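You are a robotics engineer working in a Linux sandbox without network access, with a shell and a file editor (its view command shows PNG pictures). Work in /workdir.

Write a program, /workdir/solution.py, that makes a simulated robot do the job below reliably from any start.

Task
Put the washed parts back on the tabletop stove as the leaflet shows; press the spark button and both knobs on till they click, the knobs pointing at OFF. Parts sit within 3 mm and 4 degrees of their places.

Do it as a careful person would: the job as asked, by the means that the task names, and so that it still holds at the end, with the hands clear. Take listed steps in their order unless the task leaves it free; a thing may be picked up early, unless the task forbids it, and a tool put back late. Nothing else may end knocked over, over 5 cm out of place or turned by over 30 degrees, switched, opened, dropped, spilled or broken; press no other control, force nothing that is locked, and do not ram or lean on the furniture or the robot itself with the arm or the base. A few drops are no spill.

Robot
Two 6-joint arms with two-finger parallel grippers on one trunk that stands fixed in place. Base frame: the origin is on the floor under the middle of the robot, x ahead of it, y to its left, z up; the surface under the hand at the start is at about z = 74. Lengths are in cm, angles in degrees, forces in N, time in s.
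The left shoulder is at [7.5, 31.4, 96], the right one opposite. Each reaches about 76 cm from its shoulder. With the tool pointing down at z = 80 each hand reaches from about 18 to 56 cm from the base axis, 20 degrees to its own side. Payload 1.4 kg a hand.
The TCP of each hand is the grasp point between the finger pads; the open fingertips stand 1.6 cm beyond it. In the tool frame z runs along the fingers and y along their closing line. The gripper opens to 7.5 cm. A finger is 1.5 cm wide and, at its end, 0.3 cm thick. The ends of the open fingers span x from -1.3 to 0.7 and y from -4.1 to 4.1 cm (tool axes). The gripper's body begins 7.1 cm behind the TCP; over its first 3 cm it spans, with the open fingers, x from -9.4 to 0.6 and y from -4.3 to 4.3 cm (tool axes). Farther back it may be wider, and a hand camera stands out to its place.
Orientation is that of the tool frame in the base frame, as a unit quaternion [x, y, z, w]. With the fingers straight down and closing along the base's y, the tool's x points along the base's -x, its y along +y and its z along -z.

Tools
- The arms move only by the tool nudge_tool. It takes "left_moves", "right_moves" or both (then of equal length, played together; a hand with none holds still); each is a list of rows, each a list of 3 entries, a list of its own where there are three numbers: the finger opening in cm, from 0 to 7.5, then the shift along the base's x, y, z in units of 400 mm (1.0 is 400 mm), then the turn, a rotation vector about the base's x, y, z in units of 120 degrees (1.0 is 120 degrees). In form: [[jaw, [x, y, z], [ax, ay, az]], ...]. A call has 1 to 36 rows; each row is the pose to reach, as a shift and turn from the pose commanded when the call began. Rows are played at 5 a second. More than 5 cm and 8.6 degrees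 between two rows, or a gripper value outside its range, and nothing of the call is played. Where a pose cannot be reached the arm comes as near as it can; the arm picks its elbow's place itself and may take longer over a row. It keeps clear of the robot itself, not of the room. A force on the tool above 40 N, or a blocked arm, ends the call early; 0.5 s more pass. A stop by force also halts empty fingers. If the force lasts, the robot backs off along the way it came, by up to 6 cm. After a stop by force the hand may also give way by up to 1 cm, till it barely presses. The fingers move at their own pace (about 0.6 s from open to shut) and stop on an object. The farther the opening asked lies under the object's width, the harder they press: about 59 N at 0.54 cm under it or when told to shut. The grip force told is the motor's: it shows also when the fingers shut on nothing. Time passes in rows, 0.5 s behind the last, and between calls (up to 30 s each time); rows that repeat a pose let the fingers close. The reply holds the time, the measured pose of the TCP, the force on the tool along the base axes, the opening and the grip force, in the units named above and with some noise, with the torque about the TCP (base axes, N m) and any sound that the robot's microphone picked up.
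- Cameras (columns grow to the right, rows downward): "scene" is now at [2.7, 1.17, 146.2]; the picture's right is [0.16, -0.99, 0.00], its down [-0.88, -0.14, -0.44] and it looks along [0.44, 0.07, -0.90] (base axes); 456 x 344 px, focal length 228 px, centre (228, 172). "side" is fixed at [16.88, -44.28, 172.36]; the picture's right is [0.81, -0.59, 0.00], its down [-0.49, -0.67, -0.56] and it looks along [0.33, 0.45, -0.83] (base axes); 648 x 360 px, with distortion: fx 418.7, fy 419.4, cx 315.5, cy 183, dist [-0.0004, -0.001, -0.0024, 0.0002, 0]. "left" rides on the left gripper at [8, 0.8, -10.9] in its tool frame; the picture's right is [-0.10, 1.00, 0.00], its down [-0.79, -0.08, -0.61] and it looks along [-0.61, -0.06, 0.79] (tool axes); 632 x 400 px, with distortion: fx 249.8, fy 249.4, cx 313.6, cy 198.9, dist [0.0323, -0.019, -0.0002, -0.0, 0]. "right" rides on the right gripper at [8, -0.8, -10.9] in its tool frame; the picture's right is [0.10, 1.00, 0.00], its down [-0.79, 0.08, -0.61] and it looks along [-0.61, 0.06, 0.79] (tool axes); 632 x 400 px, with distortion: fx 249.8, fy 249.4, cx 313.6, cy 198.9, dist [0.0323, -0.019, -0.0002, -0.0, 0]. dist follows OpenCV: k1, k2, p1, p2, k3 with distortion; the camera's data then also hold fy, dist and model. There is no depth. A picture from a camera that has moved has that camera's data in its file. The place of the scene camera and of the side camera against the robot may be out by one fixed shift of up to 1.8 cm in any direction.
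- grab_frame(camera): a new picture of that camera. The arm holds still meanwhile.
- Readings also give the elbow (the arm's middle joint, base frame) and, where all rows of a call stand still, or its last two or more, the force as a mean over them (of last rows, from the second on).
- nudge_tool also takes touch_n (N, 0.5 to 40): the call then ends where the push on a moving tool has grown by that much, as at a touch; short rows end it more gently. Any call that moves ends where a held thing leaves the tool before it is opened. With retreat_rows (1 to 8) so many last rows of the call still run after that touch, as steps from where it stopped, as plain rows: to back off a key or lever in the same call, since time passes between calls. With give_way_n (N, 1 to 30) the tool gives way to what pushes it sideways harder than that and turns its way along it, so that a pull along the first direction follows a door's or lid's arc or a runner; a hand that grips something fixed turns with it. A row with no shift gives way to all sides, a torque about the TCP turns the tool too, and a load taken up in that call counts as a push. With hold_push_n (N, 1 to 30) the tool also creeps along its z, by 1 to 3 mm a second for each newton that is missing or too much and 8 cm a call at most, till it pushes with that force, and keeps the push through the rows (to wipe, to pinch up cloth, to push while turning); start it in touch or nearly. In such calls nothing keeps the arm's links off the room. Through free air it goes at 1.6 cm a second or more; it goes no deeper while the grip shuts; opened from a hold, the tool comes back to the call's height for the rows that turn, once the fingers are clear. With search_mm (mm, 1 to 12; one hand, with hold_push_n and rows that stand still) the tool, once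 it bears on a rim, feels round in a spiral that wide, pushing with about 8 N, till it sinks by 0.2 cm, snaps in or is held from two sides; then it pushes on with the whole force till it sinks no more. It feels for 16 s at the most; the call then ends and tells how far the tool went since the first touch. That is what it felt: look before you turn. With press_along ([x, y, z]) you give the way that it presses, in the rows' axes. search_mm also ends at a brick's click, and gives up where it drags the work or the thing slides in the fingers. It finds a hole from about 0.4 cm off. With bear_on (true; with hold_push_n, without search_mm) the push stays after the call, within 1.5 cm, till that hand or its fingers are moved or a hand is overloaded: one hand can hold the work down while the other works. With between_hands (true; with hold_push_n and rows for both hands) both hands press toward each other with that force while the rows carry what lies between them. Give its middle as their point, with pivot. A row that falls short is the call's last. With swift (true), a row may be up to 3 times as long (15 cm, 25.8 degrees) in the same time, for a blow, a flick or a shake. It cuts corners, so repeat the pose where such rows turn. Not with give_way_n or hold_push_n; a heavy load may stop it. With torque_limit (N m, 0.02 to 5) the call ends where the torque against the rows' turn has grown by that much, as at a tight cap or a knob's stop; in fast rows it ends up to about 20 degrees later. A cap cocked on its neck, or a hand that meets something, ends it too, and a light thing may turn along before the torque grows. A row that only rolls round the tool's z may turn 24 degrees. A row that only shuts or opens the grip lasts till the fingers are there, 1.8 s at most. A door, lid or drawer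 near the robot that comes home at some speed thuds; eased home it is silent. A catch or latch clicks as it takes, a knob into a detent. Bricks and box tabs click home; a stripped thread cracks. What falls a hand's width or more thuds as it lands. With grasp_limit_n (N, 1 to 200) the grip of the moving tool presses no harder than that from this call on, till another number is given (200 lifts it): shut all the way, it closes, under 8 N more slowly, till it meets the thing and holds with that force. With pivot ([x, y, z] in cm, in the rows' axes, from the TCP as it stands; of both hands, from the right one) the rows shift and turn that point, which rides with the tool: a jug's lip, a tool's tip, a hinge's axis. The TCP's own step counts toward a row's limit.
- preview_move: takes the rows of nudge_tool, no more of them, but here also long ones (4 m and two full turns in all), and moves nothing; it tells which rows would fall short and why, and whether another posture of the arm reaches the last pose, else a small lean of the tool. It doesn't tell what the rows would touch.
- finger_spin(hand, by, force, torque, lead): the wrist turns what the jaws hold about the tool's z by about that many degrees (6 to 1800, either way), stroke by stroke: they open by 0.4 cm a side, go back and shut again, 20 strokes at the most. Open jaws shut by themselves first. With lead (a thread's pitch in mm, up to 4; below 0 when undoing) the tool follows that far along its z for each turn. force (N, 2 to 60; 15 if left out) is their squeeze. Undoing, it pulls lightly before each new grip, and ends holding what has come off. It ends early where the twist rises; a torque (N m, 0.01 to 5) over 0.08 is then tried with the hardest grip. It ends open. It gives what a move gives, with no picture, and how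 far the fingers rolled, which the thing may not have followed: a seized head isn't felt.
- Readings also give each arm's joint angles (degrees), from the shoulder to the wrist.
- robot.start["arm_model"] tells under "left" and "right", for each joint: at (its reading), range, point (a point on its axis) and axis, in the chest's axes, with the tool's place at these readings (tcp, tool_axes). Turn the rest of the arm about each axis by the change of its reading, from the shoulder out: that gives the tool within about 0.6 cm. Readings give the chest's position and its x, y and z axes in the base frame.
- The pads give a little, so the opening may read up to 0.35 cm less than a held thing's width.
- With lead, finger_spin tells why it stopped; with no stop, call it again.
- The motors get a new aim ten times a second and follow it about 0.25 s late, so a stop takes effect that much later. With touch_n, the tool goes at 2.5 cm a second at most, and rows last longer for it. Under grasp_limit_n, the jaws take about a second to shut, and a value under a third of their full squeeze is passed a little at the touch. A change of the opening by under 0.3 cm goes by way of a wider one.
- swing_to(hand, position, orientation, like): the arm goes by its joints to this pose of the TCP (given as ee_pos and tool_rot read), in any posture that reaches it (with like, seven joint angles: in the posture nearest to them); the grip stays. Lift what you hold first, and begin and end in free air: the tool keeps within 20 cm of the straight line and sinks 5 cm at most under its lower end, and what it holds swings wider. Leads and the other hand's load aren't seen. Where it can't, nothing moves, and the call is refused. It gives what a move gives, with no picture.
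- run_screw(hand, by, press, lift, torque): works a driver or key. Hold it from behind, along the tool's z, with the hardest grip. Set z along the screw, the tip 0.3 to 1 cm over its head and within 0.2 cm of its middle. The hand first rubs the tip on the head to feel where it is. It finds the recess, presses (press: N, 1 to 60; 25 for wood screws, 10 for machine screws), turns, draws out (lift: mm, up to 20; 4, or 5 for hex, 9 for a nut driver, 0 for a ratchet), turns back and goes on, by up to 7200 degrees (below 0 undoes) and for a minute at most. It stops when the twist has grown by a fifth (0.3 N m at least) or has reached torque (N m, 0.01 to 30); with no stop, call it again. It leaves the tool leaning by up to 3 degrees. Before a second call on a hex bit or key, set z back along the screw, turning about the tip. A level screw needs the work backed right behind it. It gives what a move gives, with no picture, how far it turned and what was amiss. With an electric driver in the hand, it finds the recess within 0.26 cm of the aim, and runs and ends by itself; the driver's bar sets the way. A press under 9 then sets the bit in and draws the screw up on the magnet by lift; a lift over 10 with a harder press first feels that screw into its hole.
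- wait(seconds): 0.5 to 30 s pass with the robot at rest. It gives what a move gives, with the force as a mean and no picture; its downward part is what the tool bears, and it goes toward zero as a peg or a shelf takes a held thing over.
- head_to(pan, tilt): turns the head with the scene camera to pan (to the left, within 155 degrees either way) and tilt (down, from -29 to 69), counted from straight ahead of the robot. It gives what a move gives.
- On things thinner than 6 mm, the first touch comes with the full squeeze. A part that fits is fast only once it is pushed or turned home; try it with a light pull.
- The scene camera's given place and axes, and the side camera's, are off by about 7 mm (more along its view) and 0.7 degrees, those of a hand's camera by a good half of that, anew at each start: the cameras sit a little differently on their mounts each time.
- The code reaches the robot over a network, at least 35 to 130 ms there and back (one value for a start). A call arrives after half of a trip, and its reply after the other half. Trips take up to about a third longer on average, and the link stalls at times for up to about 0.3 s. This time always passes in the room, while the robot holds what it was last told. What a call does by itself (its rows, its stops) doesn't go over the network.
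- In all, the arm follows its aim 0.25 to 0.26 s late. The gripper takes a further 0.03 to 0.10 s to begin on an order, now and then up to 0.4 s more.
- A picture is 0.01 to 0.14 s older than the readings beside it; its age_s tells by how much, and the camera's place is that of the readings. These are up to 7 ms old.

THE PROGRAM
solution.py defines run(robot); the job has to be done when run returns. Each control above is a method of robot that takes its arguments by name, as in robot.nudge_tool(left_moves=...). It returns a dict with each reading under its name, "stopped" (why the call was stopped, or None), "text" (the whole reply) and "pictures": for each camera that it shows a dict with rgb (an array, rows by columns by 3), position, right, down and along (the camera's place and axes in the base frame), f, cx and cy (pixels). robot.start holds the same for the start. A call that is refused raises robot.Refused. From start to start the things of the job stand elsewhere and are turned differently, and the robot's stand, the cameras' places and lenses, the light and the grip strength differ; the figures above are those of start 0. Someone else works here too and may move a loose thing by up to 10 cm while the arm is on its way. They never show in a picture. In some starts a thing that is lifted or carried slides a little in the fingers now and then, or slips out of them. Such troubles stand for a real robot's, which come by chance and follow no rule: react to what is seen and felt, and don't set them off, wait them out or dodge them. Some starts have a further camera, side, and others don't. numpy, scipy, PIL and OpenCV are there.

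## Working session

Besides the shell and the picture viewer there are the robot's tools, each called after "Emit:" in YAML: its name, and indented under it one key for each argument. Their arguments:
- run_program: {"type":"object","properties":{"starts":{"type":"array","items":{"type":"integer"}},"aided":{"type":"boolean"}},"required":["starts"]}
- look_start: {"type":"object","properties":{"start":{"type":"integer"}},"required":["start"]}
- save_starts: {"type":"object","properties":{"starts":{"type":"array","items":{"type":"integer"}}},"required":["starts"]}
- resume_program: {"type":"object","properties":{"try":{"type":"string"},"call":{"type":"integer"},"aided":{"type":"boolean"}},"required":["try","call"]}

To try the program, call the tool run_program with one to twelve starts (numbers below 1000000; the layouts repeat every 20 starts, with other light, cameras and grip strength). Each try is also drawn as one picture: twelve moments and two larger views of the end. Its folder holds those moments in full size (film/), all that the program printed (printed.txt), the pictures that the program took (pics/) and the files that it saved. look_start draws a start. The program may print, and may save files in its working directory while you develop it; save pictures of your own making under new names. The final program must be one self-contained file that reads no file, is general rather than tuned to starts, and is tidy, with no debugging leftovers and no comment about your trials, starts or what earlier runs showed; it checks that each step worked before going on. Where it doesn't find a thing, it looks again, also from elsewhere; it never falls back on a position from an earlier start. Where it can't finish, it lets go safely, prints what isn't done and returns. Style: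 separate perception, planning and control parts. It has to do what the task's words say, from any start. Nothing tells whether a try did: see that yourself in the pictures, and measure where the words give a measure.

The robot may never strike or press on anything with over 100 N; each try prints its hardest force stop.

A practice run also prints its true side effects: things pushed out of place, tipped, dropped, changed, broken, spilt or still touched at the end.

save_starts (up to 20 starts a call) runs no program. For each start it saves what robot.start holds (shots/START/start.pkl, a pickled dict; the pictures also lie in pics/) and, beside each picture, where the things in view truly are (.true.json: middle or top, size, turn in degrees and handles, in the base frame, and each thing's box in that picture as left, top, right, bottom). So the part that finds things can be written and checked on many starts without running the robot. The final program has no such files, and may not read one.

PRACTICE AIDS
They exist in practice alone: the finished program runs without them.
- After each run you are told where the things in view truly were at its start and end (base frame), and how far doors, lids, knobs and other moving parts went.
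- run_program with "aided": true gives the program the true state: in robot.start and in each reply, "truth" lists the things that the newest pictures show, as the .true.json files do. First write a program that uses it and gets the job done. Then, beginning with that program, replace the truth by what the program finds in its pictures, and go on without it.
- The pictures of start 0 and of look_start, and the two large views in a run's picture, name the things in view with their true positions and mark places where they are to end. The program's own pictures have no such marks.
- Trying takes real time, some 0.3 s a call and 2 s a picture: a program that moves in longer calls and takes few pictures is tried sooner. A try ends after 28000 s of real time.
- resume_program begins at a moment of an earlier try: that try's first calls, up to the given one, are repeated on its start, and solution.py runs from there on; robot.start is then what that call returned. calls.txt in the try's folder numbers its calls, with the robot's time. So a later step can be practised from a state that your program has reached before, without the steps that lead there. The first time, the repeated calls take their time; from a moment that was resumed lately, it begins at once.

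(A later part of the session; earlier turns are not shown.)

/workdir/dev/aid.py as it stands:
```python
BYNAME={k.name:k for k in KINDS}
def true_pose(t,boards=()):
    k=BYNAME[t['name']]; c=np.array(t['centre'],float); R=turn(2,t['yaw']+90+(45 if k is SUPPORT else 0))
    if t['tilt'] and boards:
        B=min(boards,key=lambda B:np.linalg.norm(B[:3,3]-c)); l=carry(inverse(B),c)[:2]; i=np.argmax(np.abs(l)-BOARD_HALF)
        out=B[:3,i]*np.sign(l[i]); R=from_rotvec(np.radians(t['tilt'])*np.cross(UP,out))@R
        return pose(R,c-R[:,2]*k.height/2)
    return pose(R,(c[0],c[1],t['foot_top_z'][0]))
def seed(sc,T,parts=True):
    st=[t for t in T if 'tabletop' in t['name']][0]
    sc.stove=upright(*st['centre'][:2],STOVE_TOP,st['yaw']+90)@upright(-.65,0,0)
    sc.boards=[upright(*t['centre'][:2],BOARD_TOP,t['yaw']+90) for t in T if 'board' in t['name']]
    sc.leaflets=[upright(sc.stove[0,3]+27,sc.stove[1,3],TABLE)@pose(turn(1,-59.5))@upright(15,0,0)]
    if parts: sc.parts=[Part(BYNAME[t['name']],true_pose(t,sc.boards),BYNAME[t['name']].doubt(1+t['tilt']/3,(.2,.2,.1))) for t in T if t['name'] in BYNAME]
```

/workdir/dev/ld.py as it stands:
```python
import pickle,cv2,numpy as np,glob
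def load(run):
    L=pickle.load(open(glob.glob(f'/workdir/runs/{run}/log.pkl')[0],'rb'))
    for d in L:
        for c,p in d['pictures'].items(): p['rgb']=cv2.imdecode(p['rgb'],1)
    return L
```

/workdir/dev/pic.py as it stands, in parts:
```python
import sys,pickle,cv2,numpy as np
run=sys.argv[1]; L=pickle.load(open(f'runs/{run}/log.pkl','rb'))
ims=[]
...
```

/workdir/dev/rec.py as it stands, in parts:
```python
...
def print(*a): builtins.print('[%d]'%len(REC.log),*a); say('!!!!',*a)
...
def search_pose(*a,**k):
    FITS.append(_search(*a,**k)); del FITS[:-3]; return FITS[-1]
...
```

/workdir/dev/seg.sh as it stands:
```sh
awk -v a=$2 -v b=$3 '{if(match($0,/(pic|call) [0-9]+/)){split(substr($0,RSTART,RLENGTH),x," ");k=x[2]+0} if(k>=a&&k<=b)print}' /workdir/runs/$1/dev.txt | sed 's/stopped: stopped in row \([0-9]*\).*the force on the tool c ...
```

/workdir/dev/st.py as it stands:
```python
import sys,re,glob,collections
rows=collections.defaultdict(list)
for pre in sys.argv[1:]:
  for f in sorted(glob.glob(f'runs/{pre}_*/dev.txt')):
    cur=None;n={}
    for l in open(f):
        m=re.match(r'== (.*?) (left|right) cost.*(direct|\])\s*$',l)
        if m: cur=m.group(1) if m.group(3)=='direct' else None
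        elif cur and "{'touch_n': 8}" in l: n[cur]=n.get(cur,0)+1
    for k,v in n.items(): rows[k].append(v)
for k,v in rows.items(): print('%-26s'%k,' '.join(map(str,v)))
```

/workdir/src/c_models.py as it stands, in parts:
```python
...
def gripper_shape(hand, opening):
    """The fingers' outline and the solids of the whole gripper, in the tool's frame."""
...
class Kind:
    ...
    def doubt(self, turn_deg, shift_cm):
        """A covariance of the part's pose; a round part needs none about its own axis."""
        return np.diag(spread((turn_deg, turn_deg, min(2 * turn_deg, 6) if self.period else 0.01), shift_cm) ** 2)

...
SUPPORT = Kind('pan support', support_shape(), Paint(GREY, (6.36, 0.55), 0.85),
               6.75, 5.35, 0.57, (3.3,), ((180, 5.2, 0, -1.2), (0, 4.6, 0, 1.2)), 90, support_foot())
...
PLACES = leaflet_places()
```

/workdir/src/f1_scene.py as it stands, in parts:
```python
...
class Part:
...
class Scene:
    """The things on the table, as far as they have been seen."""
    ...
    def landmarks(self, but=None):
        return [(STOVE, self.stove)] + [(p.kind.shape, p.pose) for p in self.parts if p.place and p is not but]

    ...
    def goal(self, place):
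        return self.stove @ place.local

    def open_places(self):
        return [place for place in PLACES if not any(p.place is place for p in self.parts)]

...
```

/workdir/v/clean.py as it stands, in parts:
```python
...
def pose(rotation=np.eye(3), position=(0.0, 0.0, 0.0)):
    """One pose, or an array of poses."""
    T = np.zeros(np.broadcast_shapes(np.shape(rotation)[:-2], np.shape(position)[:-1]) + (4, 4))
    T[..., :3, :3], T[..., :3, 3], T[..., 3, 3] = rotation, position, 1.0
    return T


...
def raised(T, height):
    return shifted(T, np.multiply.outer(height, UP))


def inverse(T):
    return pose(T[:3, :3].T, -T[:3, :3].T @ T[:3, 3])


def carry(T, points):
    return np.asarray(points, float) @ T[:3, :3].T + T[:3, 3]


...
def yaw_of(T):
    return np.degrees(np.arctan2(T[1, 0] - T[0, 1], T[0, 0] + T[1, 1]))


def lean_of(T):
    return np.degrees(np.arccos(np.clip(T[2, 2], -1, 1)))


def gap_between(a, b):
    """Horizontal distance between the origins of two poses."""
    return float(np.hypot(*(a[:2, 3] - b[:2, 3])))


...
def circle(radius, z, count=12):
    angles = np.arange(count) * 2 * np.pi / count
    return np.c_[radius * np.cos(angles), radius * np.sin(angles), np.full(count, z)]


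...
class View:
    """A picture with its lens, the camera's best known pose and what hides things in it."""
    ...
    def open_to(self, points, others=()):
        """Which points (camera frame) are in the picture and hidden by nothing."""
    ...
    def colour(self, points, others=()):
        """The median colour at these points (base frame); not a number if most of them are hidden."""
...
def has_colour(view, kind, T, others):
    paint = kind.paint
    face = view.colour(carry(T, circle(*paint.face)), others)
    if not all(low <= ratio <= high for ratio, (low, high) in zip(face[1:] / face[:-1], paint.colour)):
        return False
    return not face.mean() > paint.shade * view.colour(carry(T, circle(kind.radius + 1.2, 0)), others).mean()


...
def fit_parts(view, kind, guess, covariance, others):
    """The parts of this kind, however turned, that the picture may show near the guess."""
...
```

View /workdir/v/a.png

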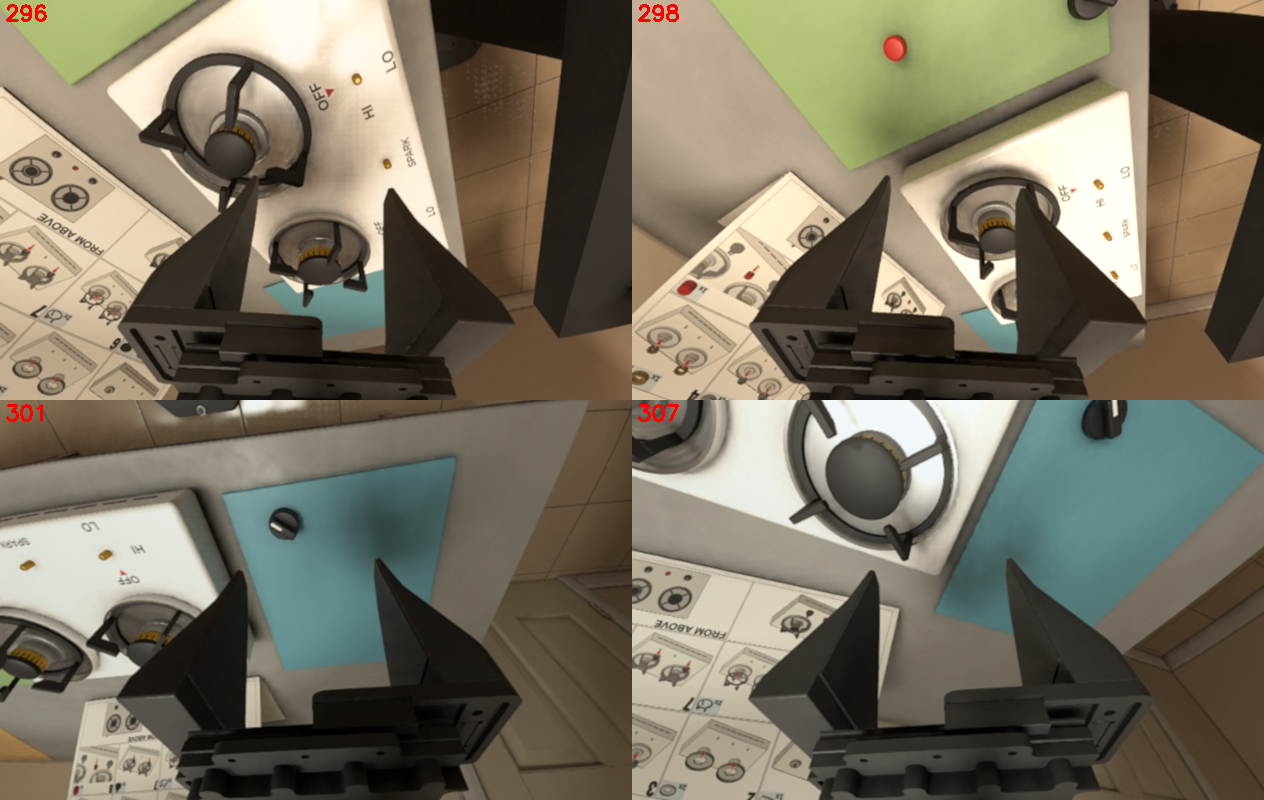

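```bash
cd /workdir && sed -n 1,30p dev/d1.py && cat > dev/s44.py <<'E'
exec(open('/workdir/dev/ba.py').read()); exec(open('/workdir/dev/aid.py').read())
import pickle,time
def load_view(L,k):
    n=L[k]['note']; p=dict(L[k]['pictures'][n['hand']]); p['rgb']=cv2.imdecode(p['rgb'],1)
    v=View(p); v.camera=n['camera']; v.screens=[(gripper_shape(n['hand'],n['width']),inverse(n['mount']))]
    sc=Scene(); sc.stove,sc.boards,sc.leaflets=n['stove'],n['boards'],n['leaflets']
    for name,T,pl in n['things']:
        K=BYNAME[name]; P=Part(K,T,K.doubt(1,.1),1.4)
        if pl: P.place=min([q for q in PLACES if q.kind is K],key=lambda q:gap_between(sc.goal(q),T))
        sc.parts.append(P)
    return v,sc,n
if __name__=='__main__':
  L=pickle.load(open('runs/016_start44/log.pkl','rb'))
  for k in (296,298,312,330,332,334,336):
    v,sc,n=load_view(L,k); sc.approached=PLACES[9]; K=SUPPORT
    guess,cov=raised(sc.goal(sc.approached),.4),K.doubt(10,(1,1,.5))
    f=search_pose(v,[(K.shape,pose())],guess,cov,sc.landmarks())
    others=sc.landmarks()
    face=v.colour(carry(f.pose,circle(*K.paint.face)),others); gr=v.colour(carry(f.pose,circle(K.radius+1.2,0)),others)
    print(k,'%.2f/%d'%(f.support,f.seen),f.pose[:3,3],'%.1f %.1f'%(lean_of(f.pose),yaw_of(f.pose)),has_colour(v,K,f.pose,others),face[1:]/face[:-1],face.mean()/gr.mean(),[ (p.merit) for p in fit_parts(v,K,f.pose,cov,others)])
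E
OMP_NUM_THREADS=1 python dev/s44.py
```

```text
exec(open('/workdir/dev/ba.py').read()); exec(open('/workdir/dev/aid.py').read())
import time
def views(run):
    L=load(run); tr=Scene(); seed(tr,L[0]['truth'])
    for k,d in enumerate(L):
        if 'note' in d:
            n=d['note']; v=View(d['pictures'][n['hand']]); v.camera=n['camera']; v.screens=[(gripper_shape(n['hand'],n['width']),inverse(n['mount']))]
            h=Hand(n['hand'],L[0],L[0]['pictures'][n['hand']]); h.mount=n['mount']
            sc=Scene(); sc.stove=n['stove']; sc.boards=n['boards']; G=sc.stove@inverse(tr.stove); sc.leaflets=[G@tr.leaflets[0]]
            yield k,v,h,sc,[(p.kind,G@p.pose) for p in tr.parts]
if __name__=='__main__':
  out=[]
  for run in sys.argv[2:]:
    for k,v,h,sc,truth in views(run):
        cov=Coverage(sc.stove); q=sight_quality(h,Relief(sc.fixtures()),v.camera[None],cov.tiles)[0]; t=time.time(); t1=0
        for kind in KINDS.values():
            for p,s in candidates(v,kind,cov.tiles[q>.15]):
                t0=time.time(); f=fit_part(v,sc,kind,p,[(STOVE,sc.stove)]); t1+=time.time()-t0
                K,T=min(truth,key=lambda x:gap_between(x[1],f.pose))
                out.append(dict(run=run,k=k,kind=kind.name,scan=s,point=p,pose=f.pose,sup=f.support,seen=f.seen,near=K.name,T=T,gap=gap_between(T,f.pose),full=v.trace(kind.shape.facing(inverse(inverse(v.camera)@f.pose)[:3,3]),inverse(v.camera)@f.pose)[2].sum()))
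        print(run,k,(q>.15).sum(),len(out),'%.1f %.1f'%(time.time()-t-t1,t1),end='; ',flush=True)
  pickle.dump(out,open(sys.argv[1],'wb'))
296 0.93/1214 [45.527 -7.116 81.94 ] 8.6 47.4 True [0.886 0.835] 0.2187273 [np.float64(1.436109251708582)]
298 0.92/537 [45.566 -7.088 81.878] 8.6 47.5 True [0.895 0.843] 0.34965795 [np.float64(0.8166665871193836)]
312 0.88/628 [45.545 -7.111 81.916] 8.6 47.3 True [0.856 0.86 ] 0.30319887 [np.float64(0.9806726361080028)]
330 0.93/301 [45.571 -7.043 81.827] 8.9 47.6 True [0.901 0.867] 0.30138677 []
332 0.81/665 [45.546 -7.078 81.914] 8.5 47.4 True [0.88  0.869] nan [np.float64(0.7382753732992929)]
334 0.94/573 [45.545 -7.093 81.893] 8.6 47.4 True [0.903 0.881] nan [np.float64(0.8709214923056294)]
336 0.92/1103 [45.538 -7.094 81.933] 8.4 47.5 True [0.889 0.897] 0.4073551 [np.float64(1.1446516836084297)]
```

```bash
cd /workdir && cat > dev/s45.py <<'E'
exec(open('/workdir/dev/s44.py').read().split("if __name__")[0])
for run in sys.argv[1:]:
    L=pickle.load(open(f'runs/{run}/log.pkl','rb')); res={}
    for k,d in enumerate(L):
        if 'note' not in d or d['note']['hold'] is not None: continue
        v,sc,n=load_view(L,k)
        if len(sc.parts)<10: continue
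        for place in sc.open_places():
            i=PLACES.index(place)
            if any(gap_between(q.local,place.local)<1 and q in sc.open_places() for q in PLACES[:i]): continue
            K=place.kind; G=sc.goal(place)
            if any(p.kind is K and gap_between(p.pose,G)<4 for p in sc.parts): continue
            if not v.open_to(carry(inverse(v.camera),G[None,:3,3]))[0]: continue
            guess,cov=raised(G,.4),K.doubt(10,(1,1,.5))
            f=search_pose(v,[(K.shape,pose())],guess,cov,sc.landmarks())
            ps=list(fit_parts(v,K,f.pose,cov,sc.landmarks()))
            res.setdefault(K.name,[]).append((round(f.support,2),[(k,round(float(p.merit),2),carry(inverse(G),p.pose[:3,3]).round(1)) for p in ps]))
    print(run)
    for n,r in res.items(): print('  ',n,len(r),'max sup',max(x[0] for x in r),[x[1] for x in r if x[1]])
E
export OMP_NUM_THREADS=1; (python dev/s45.py 016_start42 016_start43 016_start45 > /tmp/a1 &  python dev/s45.py 016_start46 016_start51 016_start53 > /tmp/a2; wait); cat /tmp/a1 /tmp/a2
```

```text
016_start42
   drip pan 8 max sup 0.4 []
   stove knob 25 max sup 0.58 []
   spark button 18 max sup 0.81 []
   small burner head 1 max sup 0.56 []
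   large flame ring 3 max sup 0.8 []
   small flame ring 3 max sup 0.87 []
   large burner cap 7 max sup 0.93 []
   small burner cap 4 max sup 0.92 []
   pan support 6 max sup 0.55 []
016_start43
   drip pan 4 max sup 0.31 []
   stove knob 28 max sup 0.8 []
   spark button 12 max sup 0.94 []
   small burner head 5 max sup 0.67 []
   large flame ring 2 max sup 0.76 []
   small flame ring 6 max sup 0.8 []
   large burner cap 1 max sup 0.85 []
   small burner cap 1 max sup 0.82 []
   pan support 1 max sup 0.37 []
016_start45
   drip pan 8 max sup 0.62 []
   stove knob 41 max sup 0.98 [[(56, 1.09, array([3.3, 0.6, 1.1])), (56, 1.08, array([3.3, 0.6, 1.2]))]]
   spark button 26 max sup 0.76 []
   large burner head 3 max sup 0.71 []
   small burner head 1 max sup 0.56 []
   large flame ring 2 max sup 0.67 []
   small flame ring 5 max sup 0.79 []
   large burner cap 3 max sup 0.9 []
   small burner cap 1 max sup 0.89 []
   pan support 7 max sup 0.51 []
016_start46
   drip pan 5 max sup 0.34 []
   stove knob 18 max sup 0.62 [[(223, 1.1, array([ 0.6, -3.8,  2.3]))]]
   spark button 12 max sup 0.58 []
   small burner head 1 max sup 0.55 []
   large flame ring 3 max sup 0.79 []
   small flame ring 4 max sup 0.88 []
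   large burner cap 1 max sup 0.84 []
   small burner cap 5 max sup 0.88 []
   pan support 1 max sup 0.4 []
016_start51
   drip pan 7 max sup 0.47 []
   stove knob 25 max sup 0.99 []
   spark button 18 max sup 0.57 []
   small burner head 2 max sup 0.58 []
   small flame ring 4 max sup 0.83 []
   large flame ring 1 max sup 0.87 []
   large burner cap 1 max sup 0.87 []
   small burner cap 1 max sup 0.87 []
   pan support 1 max sup 0.43 []
016_start53
   drip pan 4 max sup 0.4 []
   stove knob 19 max sup 0.49 []
   spark button 13 max sup 0.59 []
   small burner head 1 max sup 0.66 [[(90, 0.64, array([-0.4,  0.7, -0.5]))]]
   large flame ring 1 max sup 0.78 []
   small flame ring 1 max sup 0.62 []
   large burner cap 2 max sup 0.88 []
   small burner cap 1 max sup 0.87 []
   pan support 2 max sup 0.44 []
```

```bash
cd /workdir && grep -n '!!!!' runs/016_start45/dev.txt runs/016_start40/dev.txt; grep -B22 -m1 'support does not sit' runs/016_start45/dev.txt | cut -c1-170; grep -B8 -A6 -m1 'points another' runs/016_start45/dev.txt | cut -c1-170; echo; grep -B8 -A24 -m1 'cannot be taken' runs/016_start40/dev.txt | cut -c1-170
```

```text
runs/016_start45/dev.txt:368:!!!! the left pan support does not sit right; trying again
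runs/016_start45/dev.txt:497:!!!! the knob points another way; trying again
runs/016_start45/dev.txt:561:!!!! All parts are in their places.
runs/016_start40/dev.txt:148:!!!! the small burner head cannot be taken as planned; trying again
runs/016_start40/dev.txt:150:!!!! the small burner head is out of reach; trying again
runs/016_start40/dev.txt:460:!!!! All parts are in their places.
   call 302 left {'hold_push_n': 8, 'press_along': [0, 0, -1], 'search_mm': 6} F [-0.7, 0.8, -2.0] w 0.57 stopped: stopped in row 7 (left hand): it sank and bears again, 
   pic 303 t596 l loc 0.82/2086 [-0.0  0.1 -0.0 | 0.01  0.06  0.04] 
     trk n support 0.89,0.89/858 [-0.3 -0.8  0.1 | 0.06 -0.01  0.07] at 53.90 17.95 81.49 l4.2 y134.4 TRUE [53.4, 17.3] y180.0 t5 z80.7 
     misfit 0.17 0.59 4.2
   call 304 left {'hold_push_n': 8, 'press_along': [0, 0, -1], 'search_mm': 6} F [-1.2, 0.3, 4.9] w 0.57 stopped: None heard None
   pic 305 t616 l loc 0.83/2148 [ 0.1  0.1  0.1 |-0.01  0.06  0.01] 
     trk n support 0.90,0.90/848 [ 0.7 -0.6  0.3 | 0.05  0.08 -0.01] at 54.11 18.20 81.25 l2.6 y135.1 TRUE [53.6, 17.5] y-179.0 t3 z80.8 
     misfit 0.25 0.35 2.6
   call 306 left {'hold_push_n': 8, 'press_along': [0, 0, -1], 'search_mm': 6} F [-2.2, 0.3, 5.4] w 0.57 stopped: None heard None
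   pic 307 t635 l loc 0.84/2290 [-0.0 -0.0  0.0 |-0.07 -0.08 -0.02] 
     trk n support 0.91,0.91/810 [ 0.3  0.2 -0.0 |-0.02  0.02 -0.03] at 54.29 18.21 81.12 l1.8 y134.5 TRUE [53.9, 17.5] y180.0 t2 z80.8 
     misfit 0.34 0.22 1.8
   jaws 2.37 -> 2.38
   pic 310 t642 l loc 0.78/2762 [-0.1 -0.2  0.1 | 0.04  0.03 -0.01] 
     trk n support 0.90,0.90/1099 [-0.0  0.2  0.4 | 0.18  0.23  0.00] at 54.25 18.18 80.90 l0.2 y134.4 TRUE [53.9, 17.4] y180.0 t0 z80.9 
     misfit 0.29 0.00 0.4
   pic 312 t647 l loc 0.77/2755 [-0.1 -0.1  0.2 |-0.03  0.08 -0.01] 
     trk n support 0.90,0.90/1036 [ 0.0 -0.1 -0.1 | 0.02 -0.04 -0.03] at 54.27 18.14 80.88 l0.1 y134.4 TRUE [53.9, 17.4] y180.0 t0 z80.9 
     misfit 0.27 -0.02 0.3
   pic 314 t653 l loc 0.74/2669 [-0.0 -0.1 -0.0 |-0.15 -0.10  0.02] 
     trk n support 0.89,0.89/955 [-0.0  0.1  0.1 |-0.03  0.03  0.02] at 54.24 18.18 80.90 l0.2 y134.5 TRUE [53.9, 17.4] y180.0 t0 z80.9 
     misfit 0.28 -0.00 0.4
!!!! the left pan support does not sit right; trying again
     trk tove knob 0.90,0.90/259 [-0.0 -0.2  0.0 | 0.01 -0.01  0.02] at 42.59 3.76 82.57 l0.4 y-89.9 TRUE [42.3, 3.0] y179.0 t1 z82.6 
   call 425 right {'touch_n': 8} F [-1.9, -2.7, -0.1] w 1.11 stopped: None heard None
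   jaws 2.98 -> 3.02
   pic 428 t878 r loc 0.85/3566 [ 0.1 -0.0  0.0 |-0.01  0.03  0.03] 
     trk tove knob 0.92,0.92/334 [-0.1  0.1  0.1 | 0.20 -0.13 -0.03] at 42.57 3.76 80.57 l0.2 y-89.9 TRUE [42.3, 2.9] y179.0 t0 z80.6 
== right stove knob left cost 0.5 lean 5 twist 0 from [42.6  3.8 80.6] direct
   pic 433 t893 l loc 0.85/2859 [-0.1  0.0  0.1 | 0.06 -0.02  0.09] 
     trk tove knob 0.91,0.91/318 [-0.1 -0.1 -0.9 |-0.01 -0.03  0.00] at 42.56 3.72 80.57 l0.2 y-90.9 TRUE [42.3, 2.9] y179.0 t0 z80.6 
!!!! the knob points another way; trying again
   LOSE stove knob [42.6  3.7 80.6] 4
   pic 436 t898 l loc 0.85/3067 [ 0.0  0.0 -0.2 |-0.09 -0.13  0.01] 
     admit stove knob m1.57 at 42.6 3.7 80.6 l0 TRUE [42.3, 2.9] y179.0 t0 z80.6
== right stove knob left cost 0.5 lean 5 twist 0 from [42.6  3.7 80.6] direct
   pic 438 t905 l loc 0.87/2989 [ 0.1  0.0  0.3 | 0.14  0.21 -0.04] 
     trk tove knob 0.94,0.94/318 [ 0.1 -0.0 -0.3 |-0.00  0.00  0.03] at 42.56 3.72 80.58 l0.1 y-90.9 TRUE [42.3, 2.9] y179.0 t0 z80.6 

   LOSE small burner head [ 65.4 -12.   74.4] 4
   pic 144 t449 r loc 0.99/32 [ 0.0  0.0  0.0 | 0.00  0.00  0.00] no stove
   pic 146 t455 r loc 0.00/0 [ 0.0  0.0  0.0 | 0.00  0.00  0.00] no stove
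     admit pan support m1.61 at 35.9 -31.4 74.7 l0 TRUE [34.8, -32.9] y81.0 t0 z74.6
     admit small burner head m1.35 at 72.7 -13.5 74.0 l0 TRUE [71.6, -15.2] y116.0 t0 z74.0
== right small burner head right cost 7.0 lean 50 twist 10 from [ 72.7 -13.5  74. ] [36.7 -0.6 80.6]
   pic 148 t476 r loc 0.00/0 [ 0.0  0.0  0.0 | 0.00  0.00  0.00] no stove
     trk rner head 0.77,0.66/447 [-0.4  1.0 -0.0 |-0.62 -0.22 -0.88] at 72.08 -13.71 73.11 l1.3 y-0.0 TRUE [71.6, -15.2] y116.0 t0 z74.0 
!!!! the small burner head cannot be taken as planned; trying again
== right small burner head left cost inf lean 21 twist 0 from [ 72.1 -13.7  73.1] direct
!!!! the small burner head is out of reach; trying again
   LOSE small burner head [ 72.1 -13.7  73.1] 4
   travel miss [ 0.5 -2.6 -0.1 | 0.81  0.20  1.19] slack 1.44
   pic 152 t485 r loc 0.00/0 [ 0.0  0.0  0.0 | 0.00  0.00  0.00] no stove
   pic 154 t491 r loc 0.82/565 [ 0.0  0.1  0.2 |-0.18  0.10 -0.06] 
     admit small burner head m1.31 at 72.8 -13.8 74.0 l0 TRUE [71.6, -15.2] y116.0 t0 z74.0
== right small burner head right cost 6.9 lean 50 twist 10 from [ 72.8 -13.8  74. ] [36.7 -0.6 80.6]
   pic 156 t514 r loc 0.00/0 [ 0.0  0.0  0.0 | 0.00  0.00  0.00] no stove
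     trk rner head 0.80,0.75/428 [-0.2  0.8 -0.0 |-0.34  0.13 -0.41] at 72.45 -13.64 73.62 l0.8 y-0.0 TRUE [71.6, -15.2] y116.0 t0 z74.0 
   pic 158 t518 r loc 0.00/0 [ 0.0  0.0  0.0 | 0.00  0.00  0.00] no stove
     trk rner head 0.75,0.75/356 [ 0.1 -0.0 -0.0 | 0.15  0.03  0.54] at 72.60 -13.62 74.17 l0.8 y-0.0 TRUE [71.6, -15.2] y116.0 t0 z74.0 
   call 159 right {'touch_n': 10} F [-4.6, -0.6, 0.8] w 6.11 stopped: None heard None
   pic 160 t520 r loc 0.00/0 [ 0.0  0.0  0.0 | 0.00  0.00  0.00] no stove
     trk rner head 0.78,0.78/338 [ 0.1 -0.3 -0.0 |-0.09  0.04  0.02] at 72.51 -13.58 74.19 l0.4 y-0.0 TRUE [71.6, -15.2] y116.0 t0 z74.0 
   jaws 0.0 -> 4.12
   pic 163 t524 r loc 0.00/0 [ 0.0  0.0  0.0 | 0.00  0.00  0.00] no stove
     trk rner head 0.87,0.87/294 [-0.4 -0.1  0.0 | 0.01 -0.05 -0.05] at 72.58 -13.59 76.38 l0.4 y10.0 TRUE [71.7, -15.2] y112.0 t0 z76.0 
   pic 166 t530 r loc 0.92/1239 [ 0.4 -0.2 -0.1 | 0.14  0.05  0.29] 
     trk rner head 0.86,0.86/297 [-0.1  0.1  0.0 | 0.03  0.01 -0.01] at 36.70 -0.53 82.93 l0.4 y40.2 TRUE [36.0, -1.7] y142.0 t0 z82.8 
   call 167 right {'touch_n': 8} F [0.0, -0.5, 1.1] w 4.12 stopped: None heard None
   jaws 6.1 -> 6.11
   pic 170 t536 r loc 0.81/1799 [-0.0 -0.0 -0.0 | 0.01  0.03  0.06] 
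     trk rner head 0.67,0.68/417 [ 0.9  0.9  0.0 |-0.02 -0.01  0.24] at 36.64 -0.57 80.84 l1.3 y40.0 TRUE [36.0, -1.6] y142.0 t0 z80.6 
```

```bash
cd /workdir && python dev/st.py 016; sh dev/seg.sh 016_start45 266 303; python - <<'E'
import pickle
L=pickle.load(open('runs/016_start45/log.pkl','rb'))
for k in (270,280,290,303,310):
  while 'note' not in L[k]: k+=1
  print(k,[(t['name'],t['centre']) for t in L[k]['truth'] if t['name'] in ('drip pan','large burner head')], [(n,p[:3,3].round(2)) for n,p,pl in L[k]['note']['things'] if pl and n in('drip pan','large burner head')])
E
```

```text
left drip pan              1 1 1 1 1 1 1 1 1 1 1 1
right drip pan             1 1 1 1 1 1 1 1 1 1 1 1
left large burner head     1 1 1 1 1 1 1 1 1 1 1 1
right small burner head    1 1 1 1 1 1 1 1 1 1 1
left large flame ring      1 1 1 1 1 1 1 1 1 1 1
right small flame ring     1 1 1 1 1 1 1 1 1 1 1
left large burner cap      1 1 1 1 1 1 1 1 1 1 1
right small burner cap     1 1 1 1 1 1 1 1 1 1 1
left pan support           1 1 1 1 8 1 1 1 1 1 1
right pan support          1 1 4 1 1 1 1 1 4 1 1
left stove knob            1 1 1 1 1 1 1 1 1 1
right stove knob           1 1 1 1 1 1 1 1 1 1
spark button               1 1 1 1 1 1 1 1 1 1
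   call 266 left {'hold_push_n': 5} F [1.6, -0.5, 3.4] w 0.57 
pic 267 l 0.71/2275 | n support 0.92,0.92/1072 [-0.2  0.0 -0.0 |-0.01 -0.01  0.01] at 54.44 17.61 81.84 l2.0 y134.1 TRUE [54.0, 16.9] y179.0 t2 z81.4 
     misfit 0.21 0.94 2.0
   call 268 left {'hold_push_n': 5} F [2.0, -0.2, 3.3] w 0.57 
pic 269 l 0.71/2321 | n support 0.91,0.91/1068 [-0.2  0.1 -0.0 |-0.00 -0.01  0.01] at 54.43 17.61 81.79 l2.6 y134.1 TRUE [53.9, 16.9] y180.0 t3 z81.3 
     misfit 0.20 0.89 2.6
pic 271 l 0.83/1794 | n support 0.92,0.92/1065 [ 0.1 -0.2  0.0 | 0.01  0.01  0.00] at 53.45 18.42 82.18 l0.5 y134.0 TRUE [52.9, 17.6] y179.0 t0 z82.0 
pic 273 l 0.82/1767 | n support 0.94,0.94/1061 [ 0.1 -0.1  0.0 | 0.01  0.00  0.00] at 53.25 18.52 82.28 l1.2 y134.0 TRUE [52.9, 17.7] y179.0 t1 z82.1 
pic 275 l 0.81/1914 | n support 0.90,0.90/1069 [ 0.1  0.1 -0.0 |-0.01  0.01 -0.01] at 53.53 18.46 82.50 l1.0 y134.0 TRUE [53.2, 17.6] y179.0 t1 z82.3 
   call 280 left {'touch_n': 8} F [2.2, -0.2, 2.6] w 0.57 TOUCH 4 None
pic 281 l 0.79/1994 | n support 0.90,0.90/1069 [-0.0  0.0  0.0 | 0.00 -0.00  0.00] at 53.81 18.35 82.07 l0.1 y134.1 TRUE [53.4, 17.6] y180.0 t0 z82.0 
     misfit 0.18 1.17 0.1
   call 282 left {'hold_push_n': 5} F [2.2, 1.1, 5.6] w 0.57 
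pic 283 l 0.77/2008 | n support 0.89,0.89/1069 [-0.0 -0.1 -0.0 | 0.00  0.00  0.00] at 53.81 18.31 82.03 l0.2 y134.1 TRUE [53.4, 17.6] y180.0 t0 z82.0 
     misfit 0.15 1.13 0.2
   call 284 left {'hold_push_n': 5} F [-2.6, 1.0, 3.0] w 0.57 
pic 285 l 0.76/2011 | n support 0.89,0.89/1069 [-0.1 -0.1 -0.0 | 0.01 -0.00  0.01] at 53.81 18.30 82.00 l0.5 y134.0 TRUE [53.4, 17.5] y180.0 t0 z81.9 
     misfit 0.14 1.10 0.5
   call 286 left {'hold_push_n': 5} F [1.5, 1.6, 5.0] w 0.57 
pic 287 l 0.76/2018 | n support 0.90,0.90/1069 [-0.0 -0.1 -0.0 | 0.00 -0.00  0.00] at 53.81 18.29 81.97 l0.7 y134.0 TRUE [53.4, 17.5] y179.0 t1 z81.9 
     misfit 0.12 1.07 0.7
   call 288 left {'hold_push_n': 5} F [-3.0, 2.0, 1.3] w 0.57 
pic 289 l 0.78/2027 | n support 0.91,0.91/1065 [ 0.1  0.1  0.0 |-0.00  0.00 -0.01] at 53.81 18.29 81.95 l1.1 y134.0 TRUE [53.4, 17.5] y179.0 t1 z81.8 
     misfit 0.13 1.05 1.1
pic 291 l 0.77/2293 | n support 0.91,0.91/1077 [ 0.1  0.1 -0.0 | 0.00  0.00 -0.01] at 54.42 17.62 82.14 l0.8 y134.3 TRUE [54.0, 16.8] y180.0 t1 z81.9 
pic 293 l 0.77/2329 | n support 0.92,0.92/1077 [ 0.0 -0.0 -0.0 | 0.00  0.00 -0.00] at 54.36 17.65 82.18 l0.7 y134.3 TRUE [53.9, 16.8] y180.0 t1 z81.9 
pic 295 l 0.78/2266 | n support 0.93,0.93/1076 [ 0.0 -0.1  0.0 | 0.01  0.00 -0.00] at 54.31 17.68 82.45 l0.9 y134.3 TRUE [53.9, 16.9] y180.0 t1 z82.2 
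   call 300 left {'touch_n': 8} F [2.2, -0.2, -0.1] w 0.57 TOUCH 5 None
pic 301 l 0.78/2252 | n support 0.86,0.86/1052 [-0.7 -0.1 -0.1 | 0.00 -0.06  0.07] at 53.98 17.85 81.86 l1.2 y134.1 TRUE [53.6, 17.2] y180.0 t2 z81.5 
     misfit 0.13 0.96 1.2
   call 302 left {'hold_push_n': 8, 'search_mm': 6} F [-0.7, 0.8, -2.0] w 0.57 stopped: stopped in row 7 (left hand): it sank and bears again, or is held from two  heard None
pic 303 l 0.82/2086 | n support 0.89,0.89/858 [-0.3 -0.8  0.1 | 0.06 -0.01  0.07] at 53.90 17.95 81.49 l4.2 y134.4 TRUE [53.4, 17.3] y180.0 t5 z80.7 
     misfit 0.17 0.59 4.2
271 [('drip pan', [53.6, 17.3, 81.3]), ('large burner head', [53.7, 17.2, 82.5]), ('drip pan', [53.6, -1.8, 81.3])] [('large burner head', array([54.16, 17.99, 81.4 ])), ('drip pan', array([54.09, 18.08, 80.57])), ('drip pan', array([53.91, -1.05, 80.56]))]
281 [('drip pan', [53.6, 17.3, 81.3]), ('large burner head', [53.7, 17.2, 82.5]), ('drip pan', [53.6, -1.8, 81.3])] [('large burner head', array([54.16, 17.99, 81.4 ])), ('drip pan', array([54.09, 18.08, 80.57])), ('drip pan', array([53.91, -1.05, 80.56]))]
291 [('drip pan', [53.6, 17.3, 81.3]), ('large burner head', [53.7, 17.2, 82.5]), ('drip pan', [53.6, -1.8, 81.3])] [('large burner head', array([54.16, 17.99, 81.4 ])), ('drip pan', array([54.09, 18.08, 80.57])), ('drip pan', array([53.91, -1.05, 80.56]))]
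303 [('drip pan', [53.6, 17.2, 81.3]), ('large burner head', [53.7, 17.2, 82.5]), ('drip pan', [53.6, -1.8, 81.3])] [('large burner head', array([54.16, 17.99, 81.4 ])), ('drip pan', array([54.09, 18.08, 80.57])), ('drip pan', array([53.91, -1.05, 80.56]))]
310 [('drip pan', [53.8, 17.3, 81.3]), ('large burner head', [53.7, 17.2, 82.5]), ('drip pan', [53.6, -1.8, 81.3])] [('large burner head', array([54.16, 17.99, 81.4 ])), ('drip pan', array([54.09, 18.08, 80.57])), ('drip pan', array([53.91, -1.05, 80.56]))]
```

```bash
cd /workdir && sh dev/seg.sh 016_start45 236 266; grep -c . runs/016_start43/dev.txt; python - <<'E'
import pickle,numpy as np
L=pickle.load(open('runs/016_start45/log.pkl','rb'))
for k in range(238,256):
  d=L[k]
  if d['tag']=='nudge_tool':
    m=d['kw']['left_moves']; print(k,len(m),np.round(np.array(m[-1][1])*40,2),np.round(np.array(m[-1][2])*120,2),d['left_ee_pos'],d['left_wrist_force'],str(d['stopped'])[:20])
E
```

```text
pic 236 l 0.85/2366 | n support 0.94,0.94/1058 [ 0.1 -0.1  0.1 |-0.00 -0.00 -0.00] at 53.94 18.18 86.07 l1.0 y134.4 TRUE [53.6, 17.4] y180.0 t1 z85.9 
pic 238 l 0.85/2205 | n support 0.89,0.89/1054 [ 0.0  0.0 -0.0 |-0.00  0.00 -0.00] at 53.94 18.15 82.41 l0.3 y134.0 TRUE [53.5, 17.4] y179.0 t0 z82.4 
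   call 240 left {'touch_n': 8} F [-2.1, 1.0, -1.6] w 0.57 TOUCH 5 None
pic 241 l 0.84/2250 | n support 0.92,0.92/1068 [-0.7  0.7 -0.2 |-0.07 -0.07  0.00] at 53.90 18.03 81.92 l0.8 y133.8 TRUE [53.5, 17.3] y179.0 t1 z81.8 
     misfit 0.19 1.02 0.8
   call 242 left {'hold_push_n': 5} F [-2.1, 1.8, 2.3] w 0.57 
pic 243 l 0.85/2222 | n support 0.92,0.92/1068 [-0.1 -0.0 -0.0 |-0.00 -0.00  0.01] at 53.90 18.00 81.87 l1.1 y133.7 TRUE [53.5, 17.3] y179.0 t1 z81.7 
     misfit 0.18 0.97 1.1
   call 244 left {'hold_push_n': 5} F [-2.7, 2.3, 1.3] w 0.57 
pic 245 l 0.85/2167 | n support 0.92,0.92/1068 [-0.0  0.0 -0.0 |-0.00 -0.00  0.00] at 53.90 18.00 81.84 l1.5 y133.7 TRUE [53.6, 17.3] y179.0 t1 z81.6 
     misfit 0.17 0.94 1.5
   call 246 left {'hold_push_n': 5} F [-1.9, 2.3, 2.7] w 0.57 
pic 247 l 0.85/2217 | n support 0.90,0.90/1095 [-0.1  0.1 -0.1 |-0.01 -0.01  0.00] at 53.91 17.99 81.80 l2.0 y133.6 TRUE [53.6, 17.3] y179.0 t2 z81.5 
     misfit 0.16 0.90 2.0
   call 248 left {'hold_push_n': 5} F [-1.8, 1.4, 2.9] w 0.57 
pic 249 l 0.84/2177 | n support 0.89,0.89/1095 [-0.0  0.1 -0.0 |-0.01 -0.00  0.00] at 53.93 17.99 81.79 l2.3 y133.6 TRUE [53.6, 17.2] y179.0 t2 z81.4 
     misfit 0.15 0.89 2.3
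pic 251 l 0.70/2275 | n support 0.91,0.91/1069 [ 0.3 -0.3  0.2 | 0.03  0.03 -0.00] at 54.33 17.84 81.78 l0.2 y134.1 TRUE [53.9, 17.1] y180.0 t0 z81.7 
pic 253 l 0.70/2403 | n support 0.92,0.92/1076 [ 0.2 -0.1  0.1 | 0.01  0.02 -0.01] at 54.86 17.57 82.36 l1.3 y134.2 TRUE [54.4, 16.8] y180.0 t1 z82.2 
pic 255 l 0.70/2325 | n support 0.92,0.92/1077 [ 0.1 -0.0  0.0 | 0.00  0.01  0.00] at 54.76 17.43 82.35 l1.3 y134.1 TRUE [54.3, 16.6] y179.0 t1 z82.1 
   call 260 left {'touch_n': 8} F [-2.9, 0.9, -2.7] w 0.57 TOUCH 6 None
pic 261 l 0.72/2269 | n support 0.91,0.91/1072 [ 0.0 -0.2 -0.0 | 0.02 -0.00  0.01] at 54.41 17.64 81.97 l0.5 y134.0 TRUE [54.0, 16.9] y179.0 t1 z81.8 
     misfit 0.17 1.07 0.5
   call 262 left {'hold_push_n': 5} F [1.1, 0.7, 2.6] w 0.57 
pic 263 l 0.71/2274 | n support 0.92,0.92/1072 [-0.0 -0.0  0.0 | 0.00 -0.00  0.00] at 54.44 17.63 81.91 l0.9 y134.0 TRUE [54.0, 16.9] y179.0 t1 z81.7 
     misfit 0.20 1.01 0.9
   call 264 left {'hold_push_n': 5} F [2.4, -0.4, 2.2] w 0.57 
pic 265 l 0.72/2274 | n support 0.91,0.91/1073 [-0.1  0.1  0.0 |-0.00 -0.01  0.00] at 54.45 17.58 81.88 l1.4 y134.0 TRUE [54.0, 16.9] y179.0 t2 z81.6 
     misfit 0.23 0.98 1.4
   call 266 left {'hold_push_n': 5} F [1.6, -0.5, 3.4] w 0.57 
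500
239 1 [ 0.02 -0.07 -0.11] [-0.13 -0.14  0.02] [49.95, 20.75, 87.2] [1.7, -0.2, -2.7] None
240 6 [ 0.01 -0.04 -1.65] [-0.09  0.    0.03] [49.9, 20.78, 86.66] [-2.1, 1.0, -1.6] stopped in row 5 (le
242 7 [ 0.23 -0.09  0.  ] [0. 0. 0.] [49.97, 20.71, 86.58] [-2.1, 1.8, 2.3] None
244 7 [ 0.22 -0.06  0.  ] [0. 0. 0.] [50.02, 20.68, 86.56] [-2.7, 2.3, 1.3] None
246 7 [ 0.22 -0.05  0.  ] [0. 0. 0.] [50.06, 20.67, 86.54] [-1.9, 2.3, 2.7] None
248 7 [ 0.21 -0.05  0.  ] [0. 0. 0.] [50.14, 20.66, 86.53] [-1.8, 1.4, 2.9] None
250 1 [ 0.11 -0.28  0.71] [ 0.39 -2.29  0.47] [50.35, 20.43, 86.57] [1.2, -0.1, -1.4] None
252 1 [ 0.   -0.05  0.37] [-0.26  0.18 -0.12] [50.7, 20.24, 86.99] [-3.0, 0.4, -1.8] None
254 1 [-0.15  0.08  0.13] [-0.19  0.45 -0.13] [50.7, 20.13, 87.09] [3.8, -1.5, -1.3] None
```

```bash
cd /workdir && cat dev/r5.py; ls shots/10/pics shots/50/pics; grep -n -i -E 'DRAG|!!!!|== right small' runs/016_start50/dev.txt | cut -c1-150; python - <<'E'
import json,glob
f=glob.glob('shots/10/pics/*scene*.true.json')[0]
for t in json.load(open(f)): print(t['name'],t['centre'],t['yaw'],t.get('size'),t['foot_top_z'])
E
```

```text
exec(open('/workdir/dev/ba.py').read()); exec(open('/workdir/dev/aid.py').read())
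import json
n=10
s=pickle.load(open(f'shots/{n}/start.pkl','rb')); T=json.load(open(f'shots/{n}/pics/000_scene.true.json'))['things']
sc=Scene(); seed(sc,T); hands=[Hand(h,s,s['pictures'][h]) for h in HANDS]
for h in hands: h.error.follow(pose(pointing(0),(25,48 if h.name=='left' else -48,100)))
for p in sc.parts:
    if p.kind in (PAN,LARGE_HEAD): p.pose=raised(p.pose,-30)
part=[p for p in sc.parts if p.kind is SMALL_HEAD][0]; kind=part.kind
relief=Relief(sc.obstacles(part)); h=hands[1]

import time; t=time.time()
for p in sc.parts:
    if p.kind in (PAN,LARGE_HEAD): p.pose=sc.goal([q for q in PLACES if q.kind is p.kind][int(p.pose[1,3]<0 and p.kind is PAN)]); p.place=True
relief=Relief(sc.obstacles(part))

hand,a,b,shift=plan_drag(sc,hands,part); print(hand.name,shift,time.time()-t)
exec(open('/workdir/dev/r3.py').read().split('for name')[0].split('\n',1)[1])
for T in between(part.pose@a,part.pose@b,steps(0,1,.1)): print(np.round([sdf(carry(T,dense(0))).min(),Posture('right',h.error.reading_for(T)).slack,180-lean_of(T),np.degrees(np.arctan2(T[1,2],T[0,2]))],2))
part.pose=shifted(part.pose,shift); m=plan_move(sc,hands,part,PLACES[3]); print(m.cost,180-lean_of(m.pick),m.place)
shots/10/pics:
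000_left.json
000_left.png
000_left.true.json
000_right.json
000_right.png
000_right.true.json
000_scene.json
000_scene.png
000_scene.true.json
000_side.json
000_side.png
000_side.true.json

shots/50/pics:
000_left.json
000_left.png
000_left.true.json
000_right.json
000_right.png
000_right.true.json
000_scene.json
000_scene.png
000_scene.true.json
000_side.json
000_side.png
000_side.true.json
143:== right small burner head left cost inf lean 20 twist 0 from [68.9 -4.1 73.9] direct
144:== DRAG right [-0. -9.  0.] lean 58 slack 0.78
148:!!!! the small burner head is not where it was; trying again
154:== right small burner head left cost inf lean 20 twist 0 from [68.9 -4.  74.1] direct
155:!!!! the small burner head is out of reach; trying again
159:== right small burner head left cost inf lean 20 twist 0 from [68.9 -3.9 74. ] direct
160:!!!! the small burner head is out of reach; trying again
164:== right small burner head left cost inf lean 20 twist 0 from [68.9 -4.  74. ] direct
165:!!!! the small burner head is out of reach; trying again
169:== right small burner head left cost inf lean 20 twist 0 from [68.9 -4.  74.1] direct
170:!!!! the small burner head is out of reach; trying again
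174:== right small burner head left cost inf lean 20 twist 0 from [68.9 -4.  74. ] direct
175:!!!! the small burner head is out of reach; trying again
179:== right small burner head left cost inf lean 20 twist 0 from [68.9 -3.9 74. ] direct
180:== DRAG right [-0. -8.  0.] lean 54 slack 0.76
184:!!!! the small burner head is not where it was; trying again
187:== right small burner head left cost inf lean 20 twist 0 from [68.9 -4.1 73.9] direct
188:== DRAG right [-0. -9.  0.] lean 58 slack 0.82
192:!!!! the small burner head is not where it was; trying again
198:== right small burner head left cost inf lean 20 twist 0 from [68.9 -4.  74. ] direct
199:!!!! the small burner head is out of reach; trying again
203:== right small burner head left cost inf lean 20 twist 0 from [68.9 -3.9 74. ] direct
204:!!!! the small burner head is out of reach; trying again
208:== right small burner head left cost inf lean 20 twist 0 from [68.9 -3.9 74. ] direct
209:!!!! the small burner head is out of reach; trying again
213:== right small burner head left cost inf lean 20 twist 0 from [68.9 -3.9 74. ] direct
214:!!!! the small burner head is out of reach; trying again
218:== right small burner head left cost inf lean 20 twist 0 from [68.9 -4.  74.1] direct
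219:!!!! the small burner head is out of reach; trying again
223:== right small burner head left cost inf lean 20 twist 0 from [68.9 -3.9 74. ] direct
224:!!!! the small burner head is out of reach; trying again
225:!!!! Not done: right small burner head, left large flame ring, right small flame ring, left large burner cap, right small burner cap, left pan supTraceback (most recent call last):
  File "<stdin>", line 3, in <module>
TypeError: string indices must be integers, not 'str'
```

```bash
cd /workdir && python - <<'E'
import json,glob
for n in (10,50):
  for t in json.load(open(f'shots/{n}/pics/000_scene.true.json'))['things']: print(t['name'],t['centre'],t['yaw'],t.get('size'),t['foot_top_z'])
  print()
E
grep -n "pic" runs/016_start50/dev.txt | sed -n '45,62p' | cut -c1-100; sed -n 138,150p runs/016_start50/dev.txt | cut -c1-170
```

```text
tabletop stove [50.7, 8.0, 78.3] -90.0 [38.0, 27.3, 8.7] [74.0, 82.7]
drip pan [61.9, 48.2, 75.3] -89.0 [14.6, 14.6, 1.4] [74.6, 76.0]
pan support [42.6, 48.0, 77.3] -89.0 [13.5, 13.5, 5.4] [74.6, 80.0]
large burner head [66.0, 33.5, 75.7] -89.0 [5.6, 5.6, 2.2] [74.6, 76.8]
large flame ring [52.2, -17.0, 75.2] -122.0 [5.8, 5.8, 1.3] [74.6, 75.9]
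large burner cap [48.0, 33.3, 75.3] -89.0 [5.8, 5.8, 1.4] [74.6, 76.0]
drip pan [73.1, -30.2, 75.1] -151.0 [14.6, 14.6, 1.4] [73.9, 76.3]
pan support [41.4, -33.9, 77.3] -87.0 [13.5, 13.5, 5.4] [74.6, 80.0]
small burner head [68.5, -3.5, 75.1] -5.0 [4.3, 4.3, 2.2] [74.0, 76.2]
small flame ring [57.0, 33.4, 75.2] -89.0 [4.5, 4.5, 1.3] [74.6, 75.9]
small burner cap [43.3, -16.4, 75.3] -46.0 [4.5, 4.5, 1.4] [74.6, 76.0]
stove knob [39.0, 33.3, 76.0] -89.0 [3.8, 3.8, 2.8] [74.6, 77.4]
stove knob [33.7, -22.9, 76.0] -74.0 [3.8, 3.8, 2.8] [74.6, 77.4]
spark button [50.8, -25.8, 75.6] -87.0 [2.2, 2.2, 2.0] [74.6, 76.6]
green draining board [50.9, -27.6, 74.3] -87.0 [27.0, 35.0, 0.6] [74.0, 74.6]
teal draining board [52.4, 42.4, 74.3] -89.0 [27.0, 35.0, 0.6] [74.0, 74.6]

tabletop stove [50.7, 8.0, 78.3] -90.0 [38.0, 27.3, 8.7] [74.0, 82.7]
drip pan [61.9, 48.2, 75.3] -89.0 [14.6, 14.6, 1.4] [74.6, 76.0]
pan support [42.6, 48.0, 77.3] -89.0 [13.5, 13.5, 5.4] [74.6, 80.0]
large burner head [66.0, 33.5, 75.7] -89.0 [5.6, 5.6, 2.2] [74.6, 76.8]
large flame ring [52.2, -17.0, 75.2] -122.0 [5.8, 5.8, 1.3] [74.6, 75.9]
large burner cap [48.0, 33.3, 75.3] -89.0 [5.8, 5.8, 1.4] [74.6, 76.0]
drip pan [73.1, -30.2, 75.1] -151.0 [14.6, 14.6, 1.4] [73.9, 76.3]
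pan support [41.4, -33.9, 77.3] -87.0 [13.5, 13.5, 5.4] [74.6, 80.0]
small burner head [68.5, -3.5, 75.1] -5.0 [4.3, 4.3, 2.2] [74.0, 76.2]
small flame ring [57.0, 33.4, 75.2] -89.0 [4.5, 4.5, 1.3] [74.6, 75.9]
small burner cap [43.3, -16.4, 75.3] -46.0 [4.5, 4.5, 1.4] [74.6, 76.0]
stove knob [39.0, 33.3, 76.0] -89.0 [3.8, 3.8, 2.8] [74.6, 77.4]
stove knob [33.7, -22.9, 76.0] -74.0 [3.8, 3.8, 2.8] [74.6, 77.4]
spark button [50.8, -25.8, 75.6] -87.0 [2.2, 2.2, 2.0] [74.6, 76.6]
teal draining board [52.4, 42.4, 74.3] -89.0 [27.0, 35.0, 0.6] [74.0, 74.6]
green draining board [50.9, -27.6, 74.3] -87.0 [27.0, 35.0, 0.6] [74.0, 74.6]

131:   pic 126 t307 l loc 0.75/2274 [ 0.0  0.1 -0.1 |-0.06 -0.08 -0.02] 
133:   pic 128 t310 l loc 0.75/2329 [-0.1 -0.1  0.0 |-0.02  0.00  0.06] 
136:   pic 133 t316 l loc 0.76/2252 [-0.0 -0.1  0.1 | 0.02  0.05  0.03] 
140:   pic 136 t322 l loc 0.72/2361 [ 0.1  0.0  0.0 | 0.03  0.06 -0.03] 
145:   pic 140 t360 r loc 0.85/685 [-0.0 -0.2 -0.1 | 0.15  0.09  0.19] 
149:   pic 143 t369 r loc 0.92/1657 [-0.1  0.1  0.1 |-0.05  0.04 -0.00] 
152:   pic 146 t383 r loc 0.87/1821 [ 0.0 -0.1 -0.0 |-0.07 -0.01 -0.02] 
157:   pic 149 t416 r loc 0.85/1944 [ 0.0 -0.1 -0.1 |-0.00 -0.06 -0.01] 
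162:   pic 152 t448 r loc 0.86/1881 [ 0.0 -0.0  0.0 |-0.01  0.03  0.04] 
167:   pic 155 t481 r loc 0.87/1880 [ 0.0 -0.0  0.0 |-0.02 -0.03 -0.04] 
172:   pic 158 t514 r loc 0.87/1857 [ 0.0  0.0 -0.0 |-0.02  0.06  0.04] 
177:   pic 161 t547 r loc 0.87/1866 [ 0.0 -0.0 -0.0 | 0.02 -0.02  0.01] 
181:   pic 163 t576 r loc 0.82/781 [-0.1 -0.0 -0.0 |-0.17  0.14 -0.11] 
185:   pic 166 t585 r loc 0.92/1641 [-0.0  0.0  0.1 |-0.03  0.03  0.02] 
189:   pic 169 t621 r loc 0.92/270 [-0.1  0.1  0.0 |-0.02  0.07 -0.03] 
193:   pic 172 t629 r loc 0.91/1598 [-0.0 -0.0  0.1 |-0.03  0.03 -0.00] 
196:   pic 175 t642 r loc 0.87/1877 [ 0.0 -0.1 -0.1 |-0.00 -0.03  0.00] 
201:   pic 178 t675 r loc 0.87/1874 [ 0.0 -0.0 -0.0 |-0.02 -0.05 -0.02] 
     misfit 0.18 0.01 0.0
   jaws 7.3999999999999995 -> 7.34
   pic 136 t322 l loc 0.72/2361 [ 0.1  0.0  0.0 | 0.03  0.06 -0.03] 
     trk rner head 0.78,0.78/579 [ 0.1  0.3  0.0 | 0.04  0.04  0.06] at 54.46 16.99 81.47 l0.3 y-10.4 TRUE [54.1, 17.6] y-80.0 t0 z81.4 
     misfit 0.05 0.06 0.3
== right small burner head left cost inf lean 20 twist 0 from [68.9 -4.1 73.9] direct
== DRAG right [-0. -9.  0.] lean 58 slack 0.78
   pic 140 t360 r loc 0.85/685 [-0.0 -0.2 -0.1 | 0.15  0.09  0.19] 
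     trk rner head 0.00,0.00/0 [ 0.0  0.0  0.0 | 0.00  0.00  0.00] at 68.91 -4.14 73.93 l0.3 y0.0 TRUE [68.5, -3.5] y-5.0 t0 z74.0 NOT THERE
   LOSE small burner head [68.9 -4.1 73.9] 11
!!!! the small burner head is not where it was; trying again
   pic 143 t369 r loc 0.92/1657 [-0.1  0.1  0.1 |-0.05  0.04 -0.00] 
     admit small burner head m1.26 at 68.9 -4.2 73.9 l0 TRUE [68.5, -3.5] y-5.0 t0 z74.0
```

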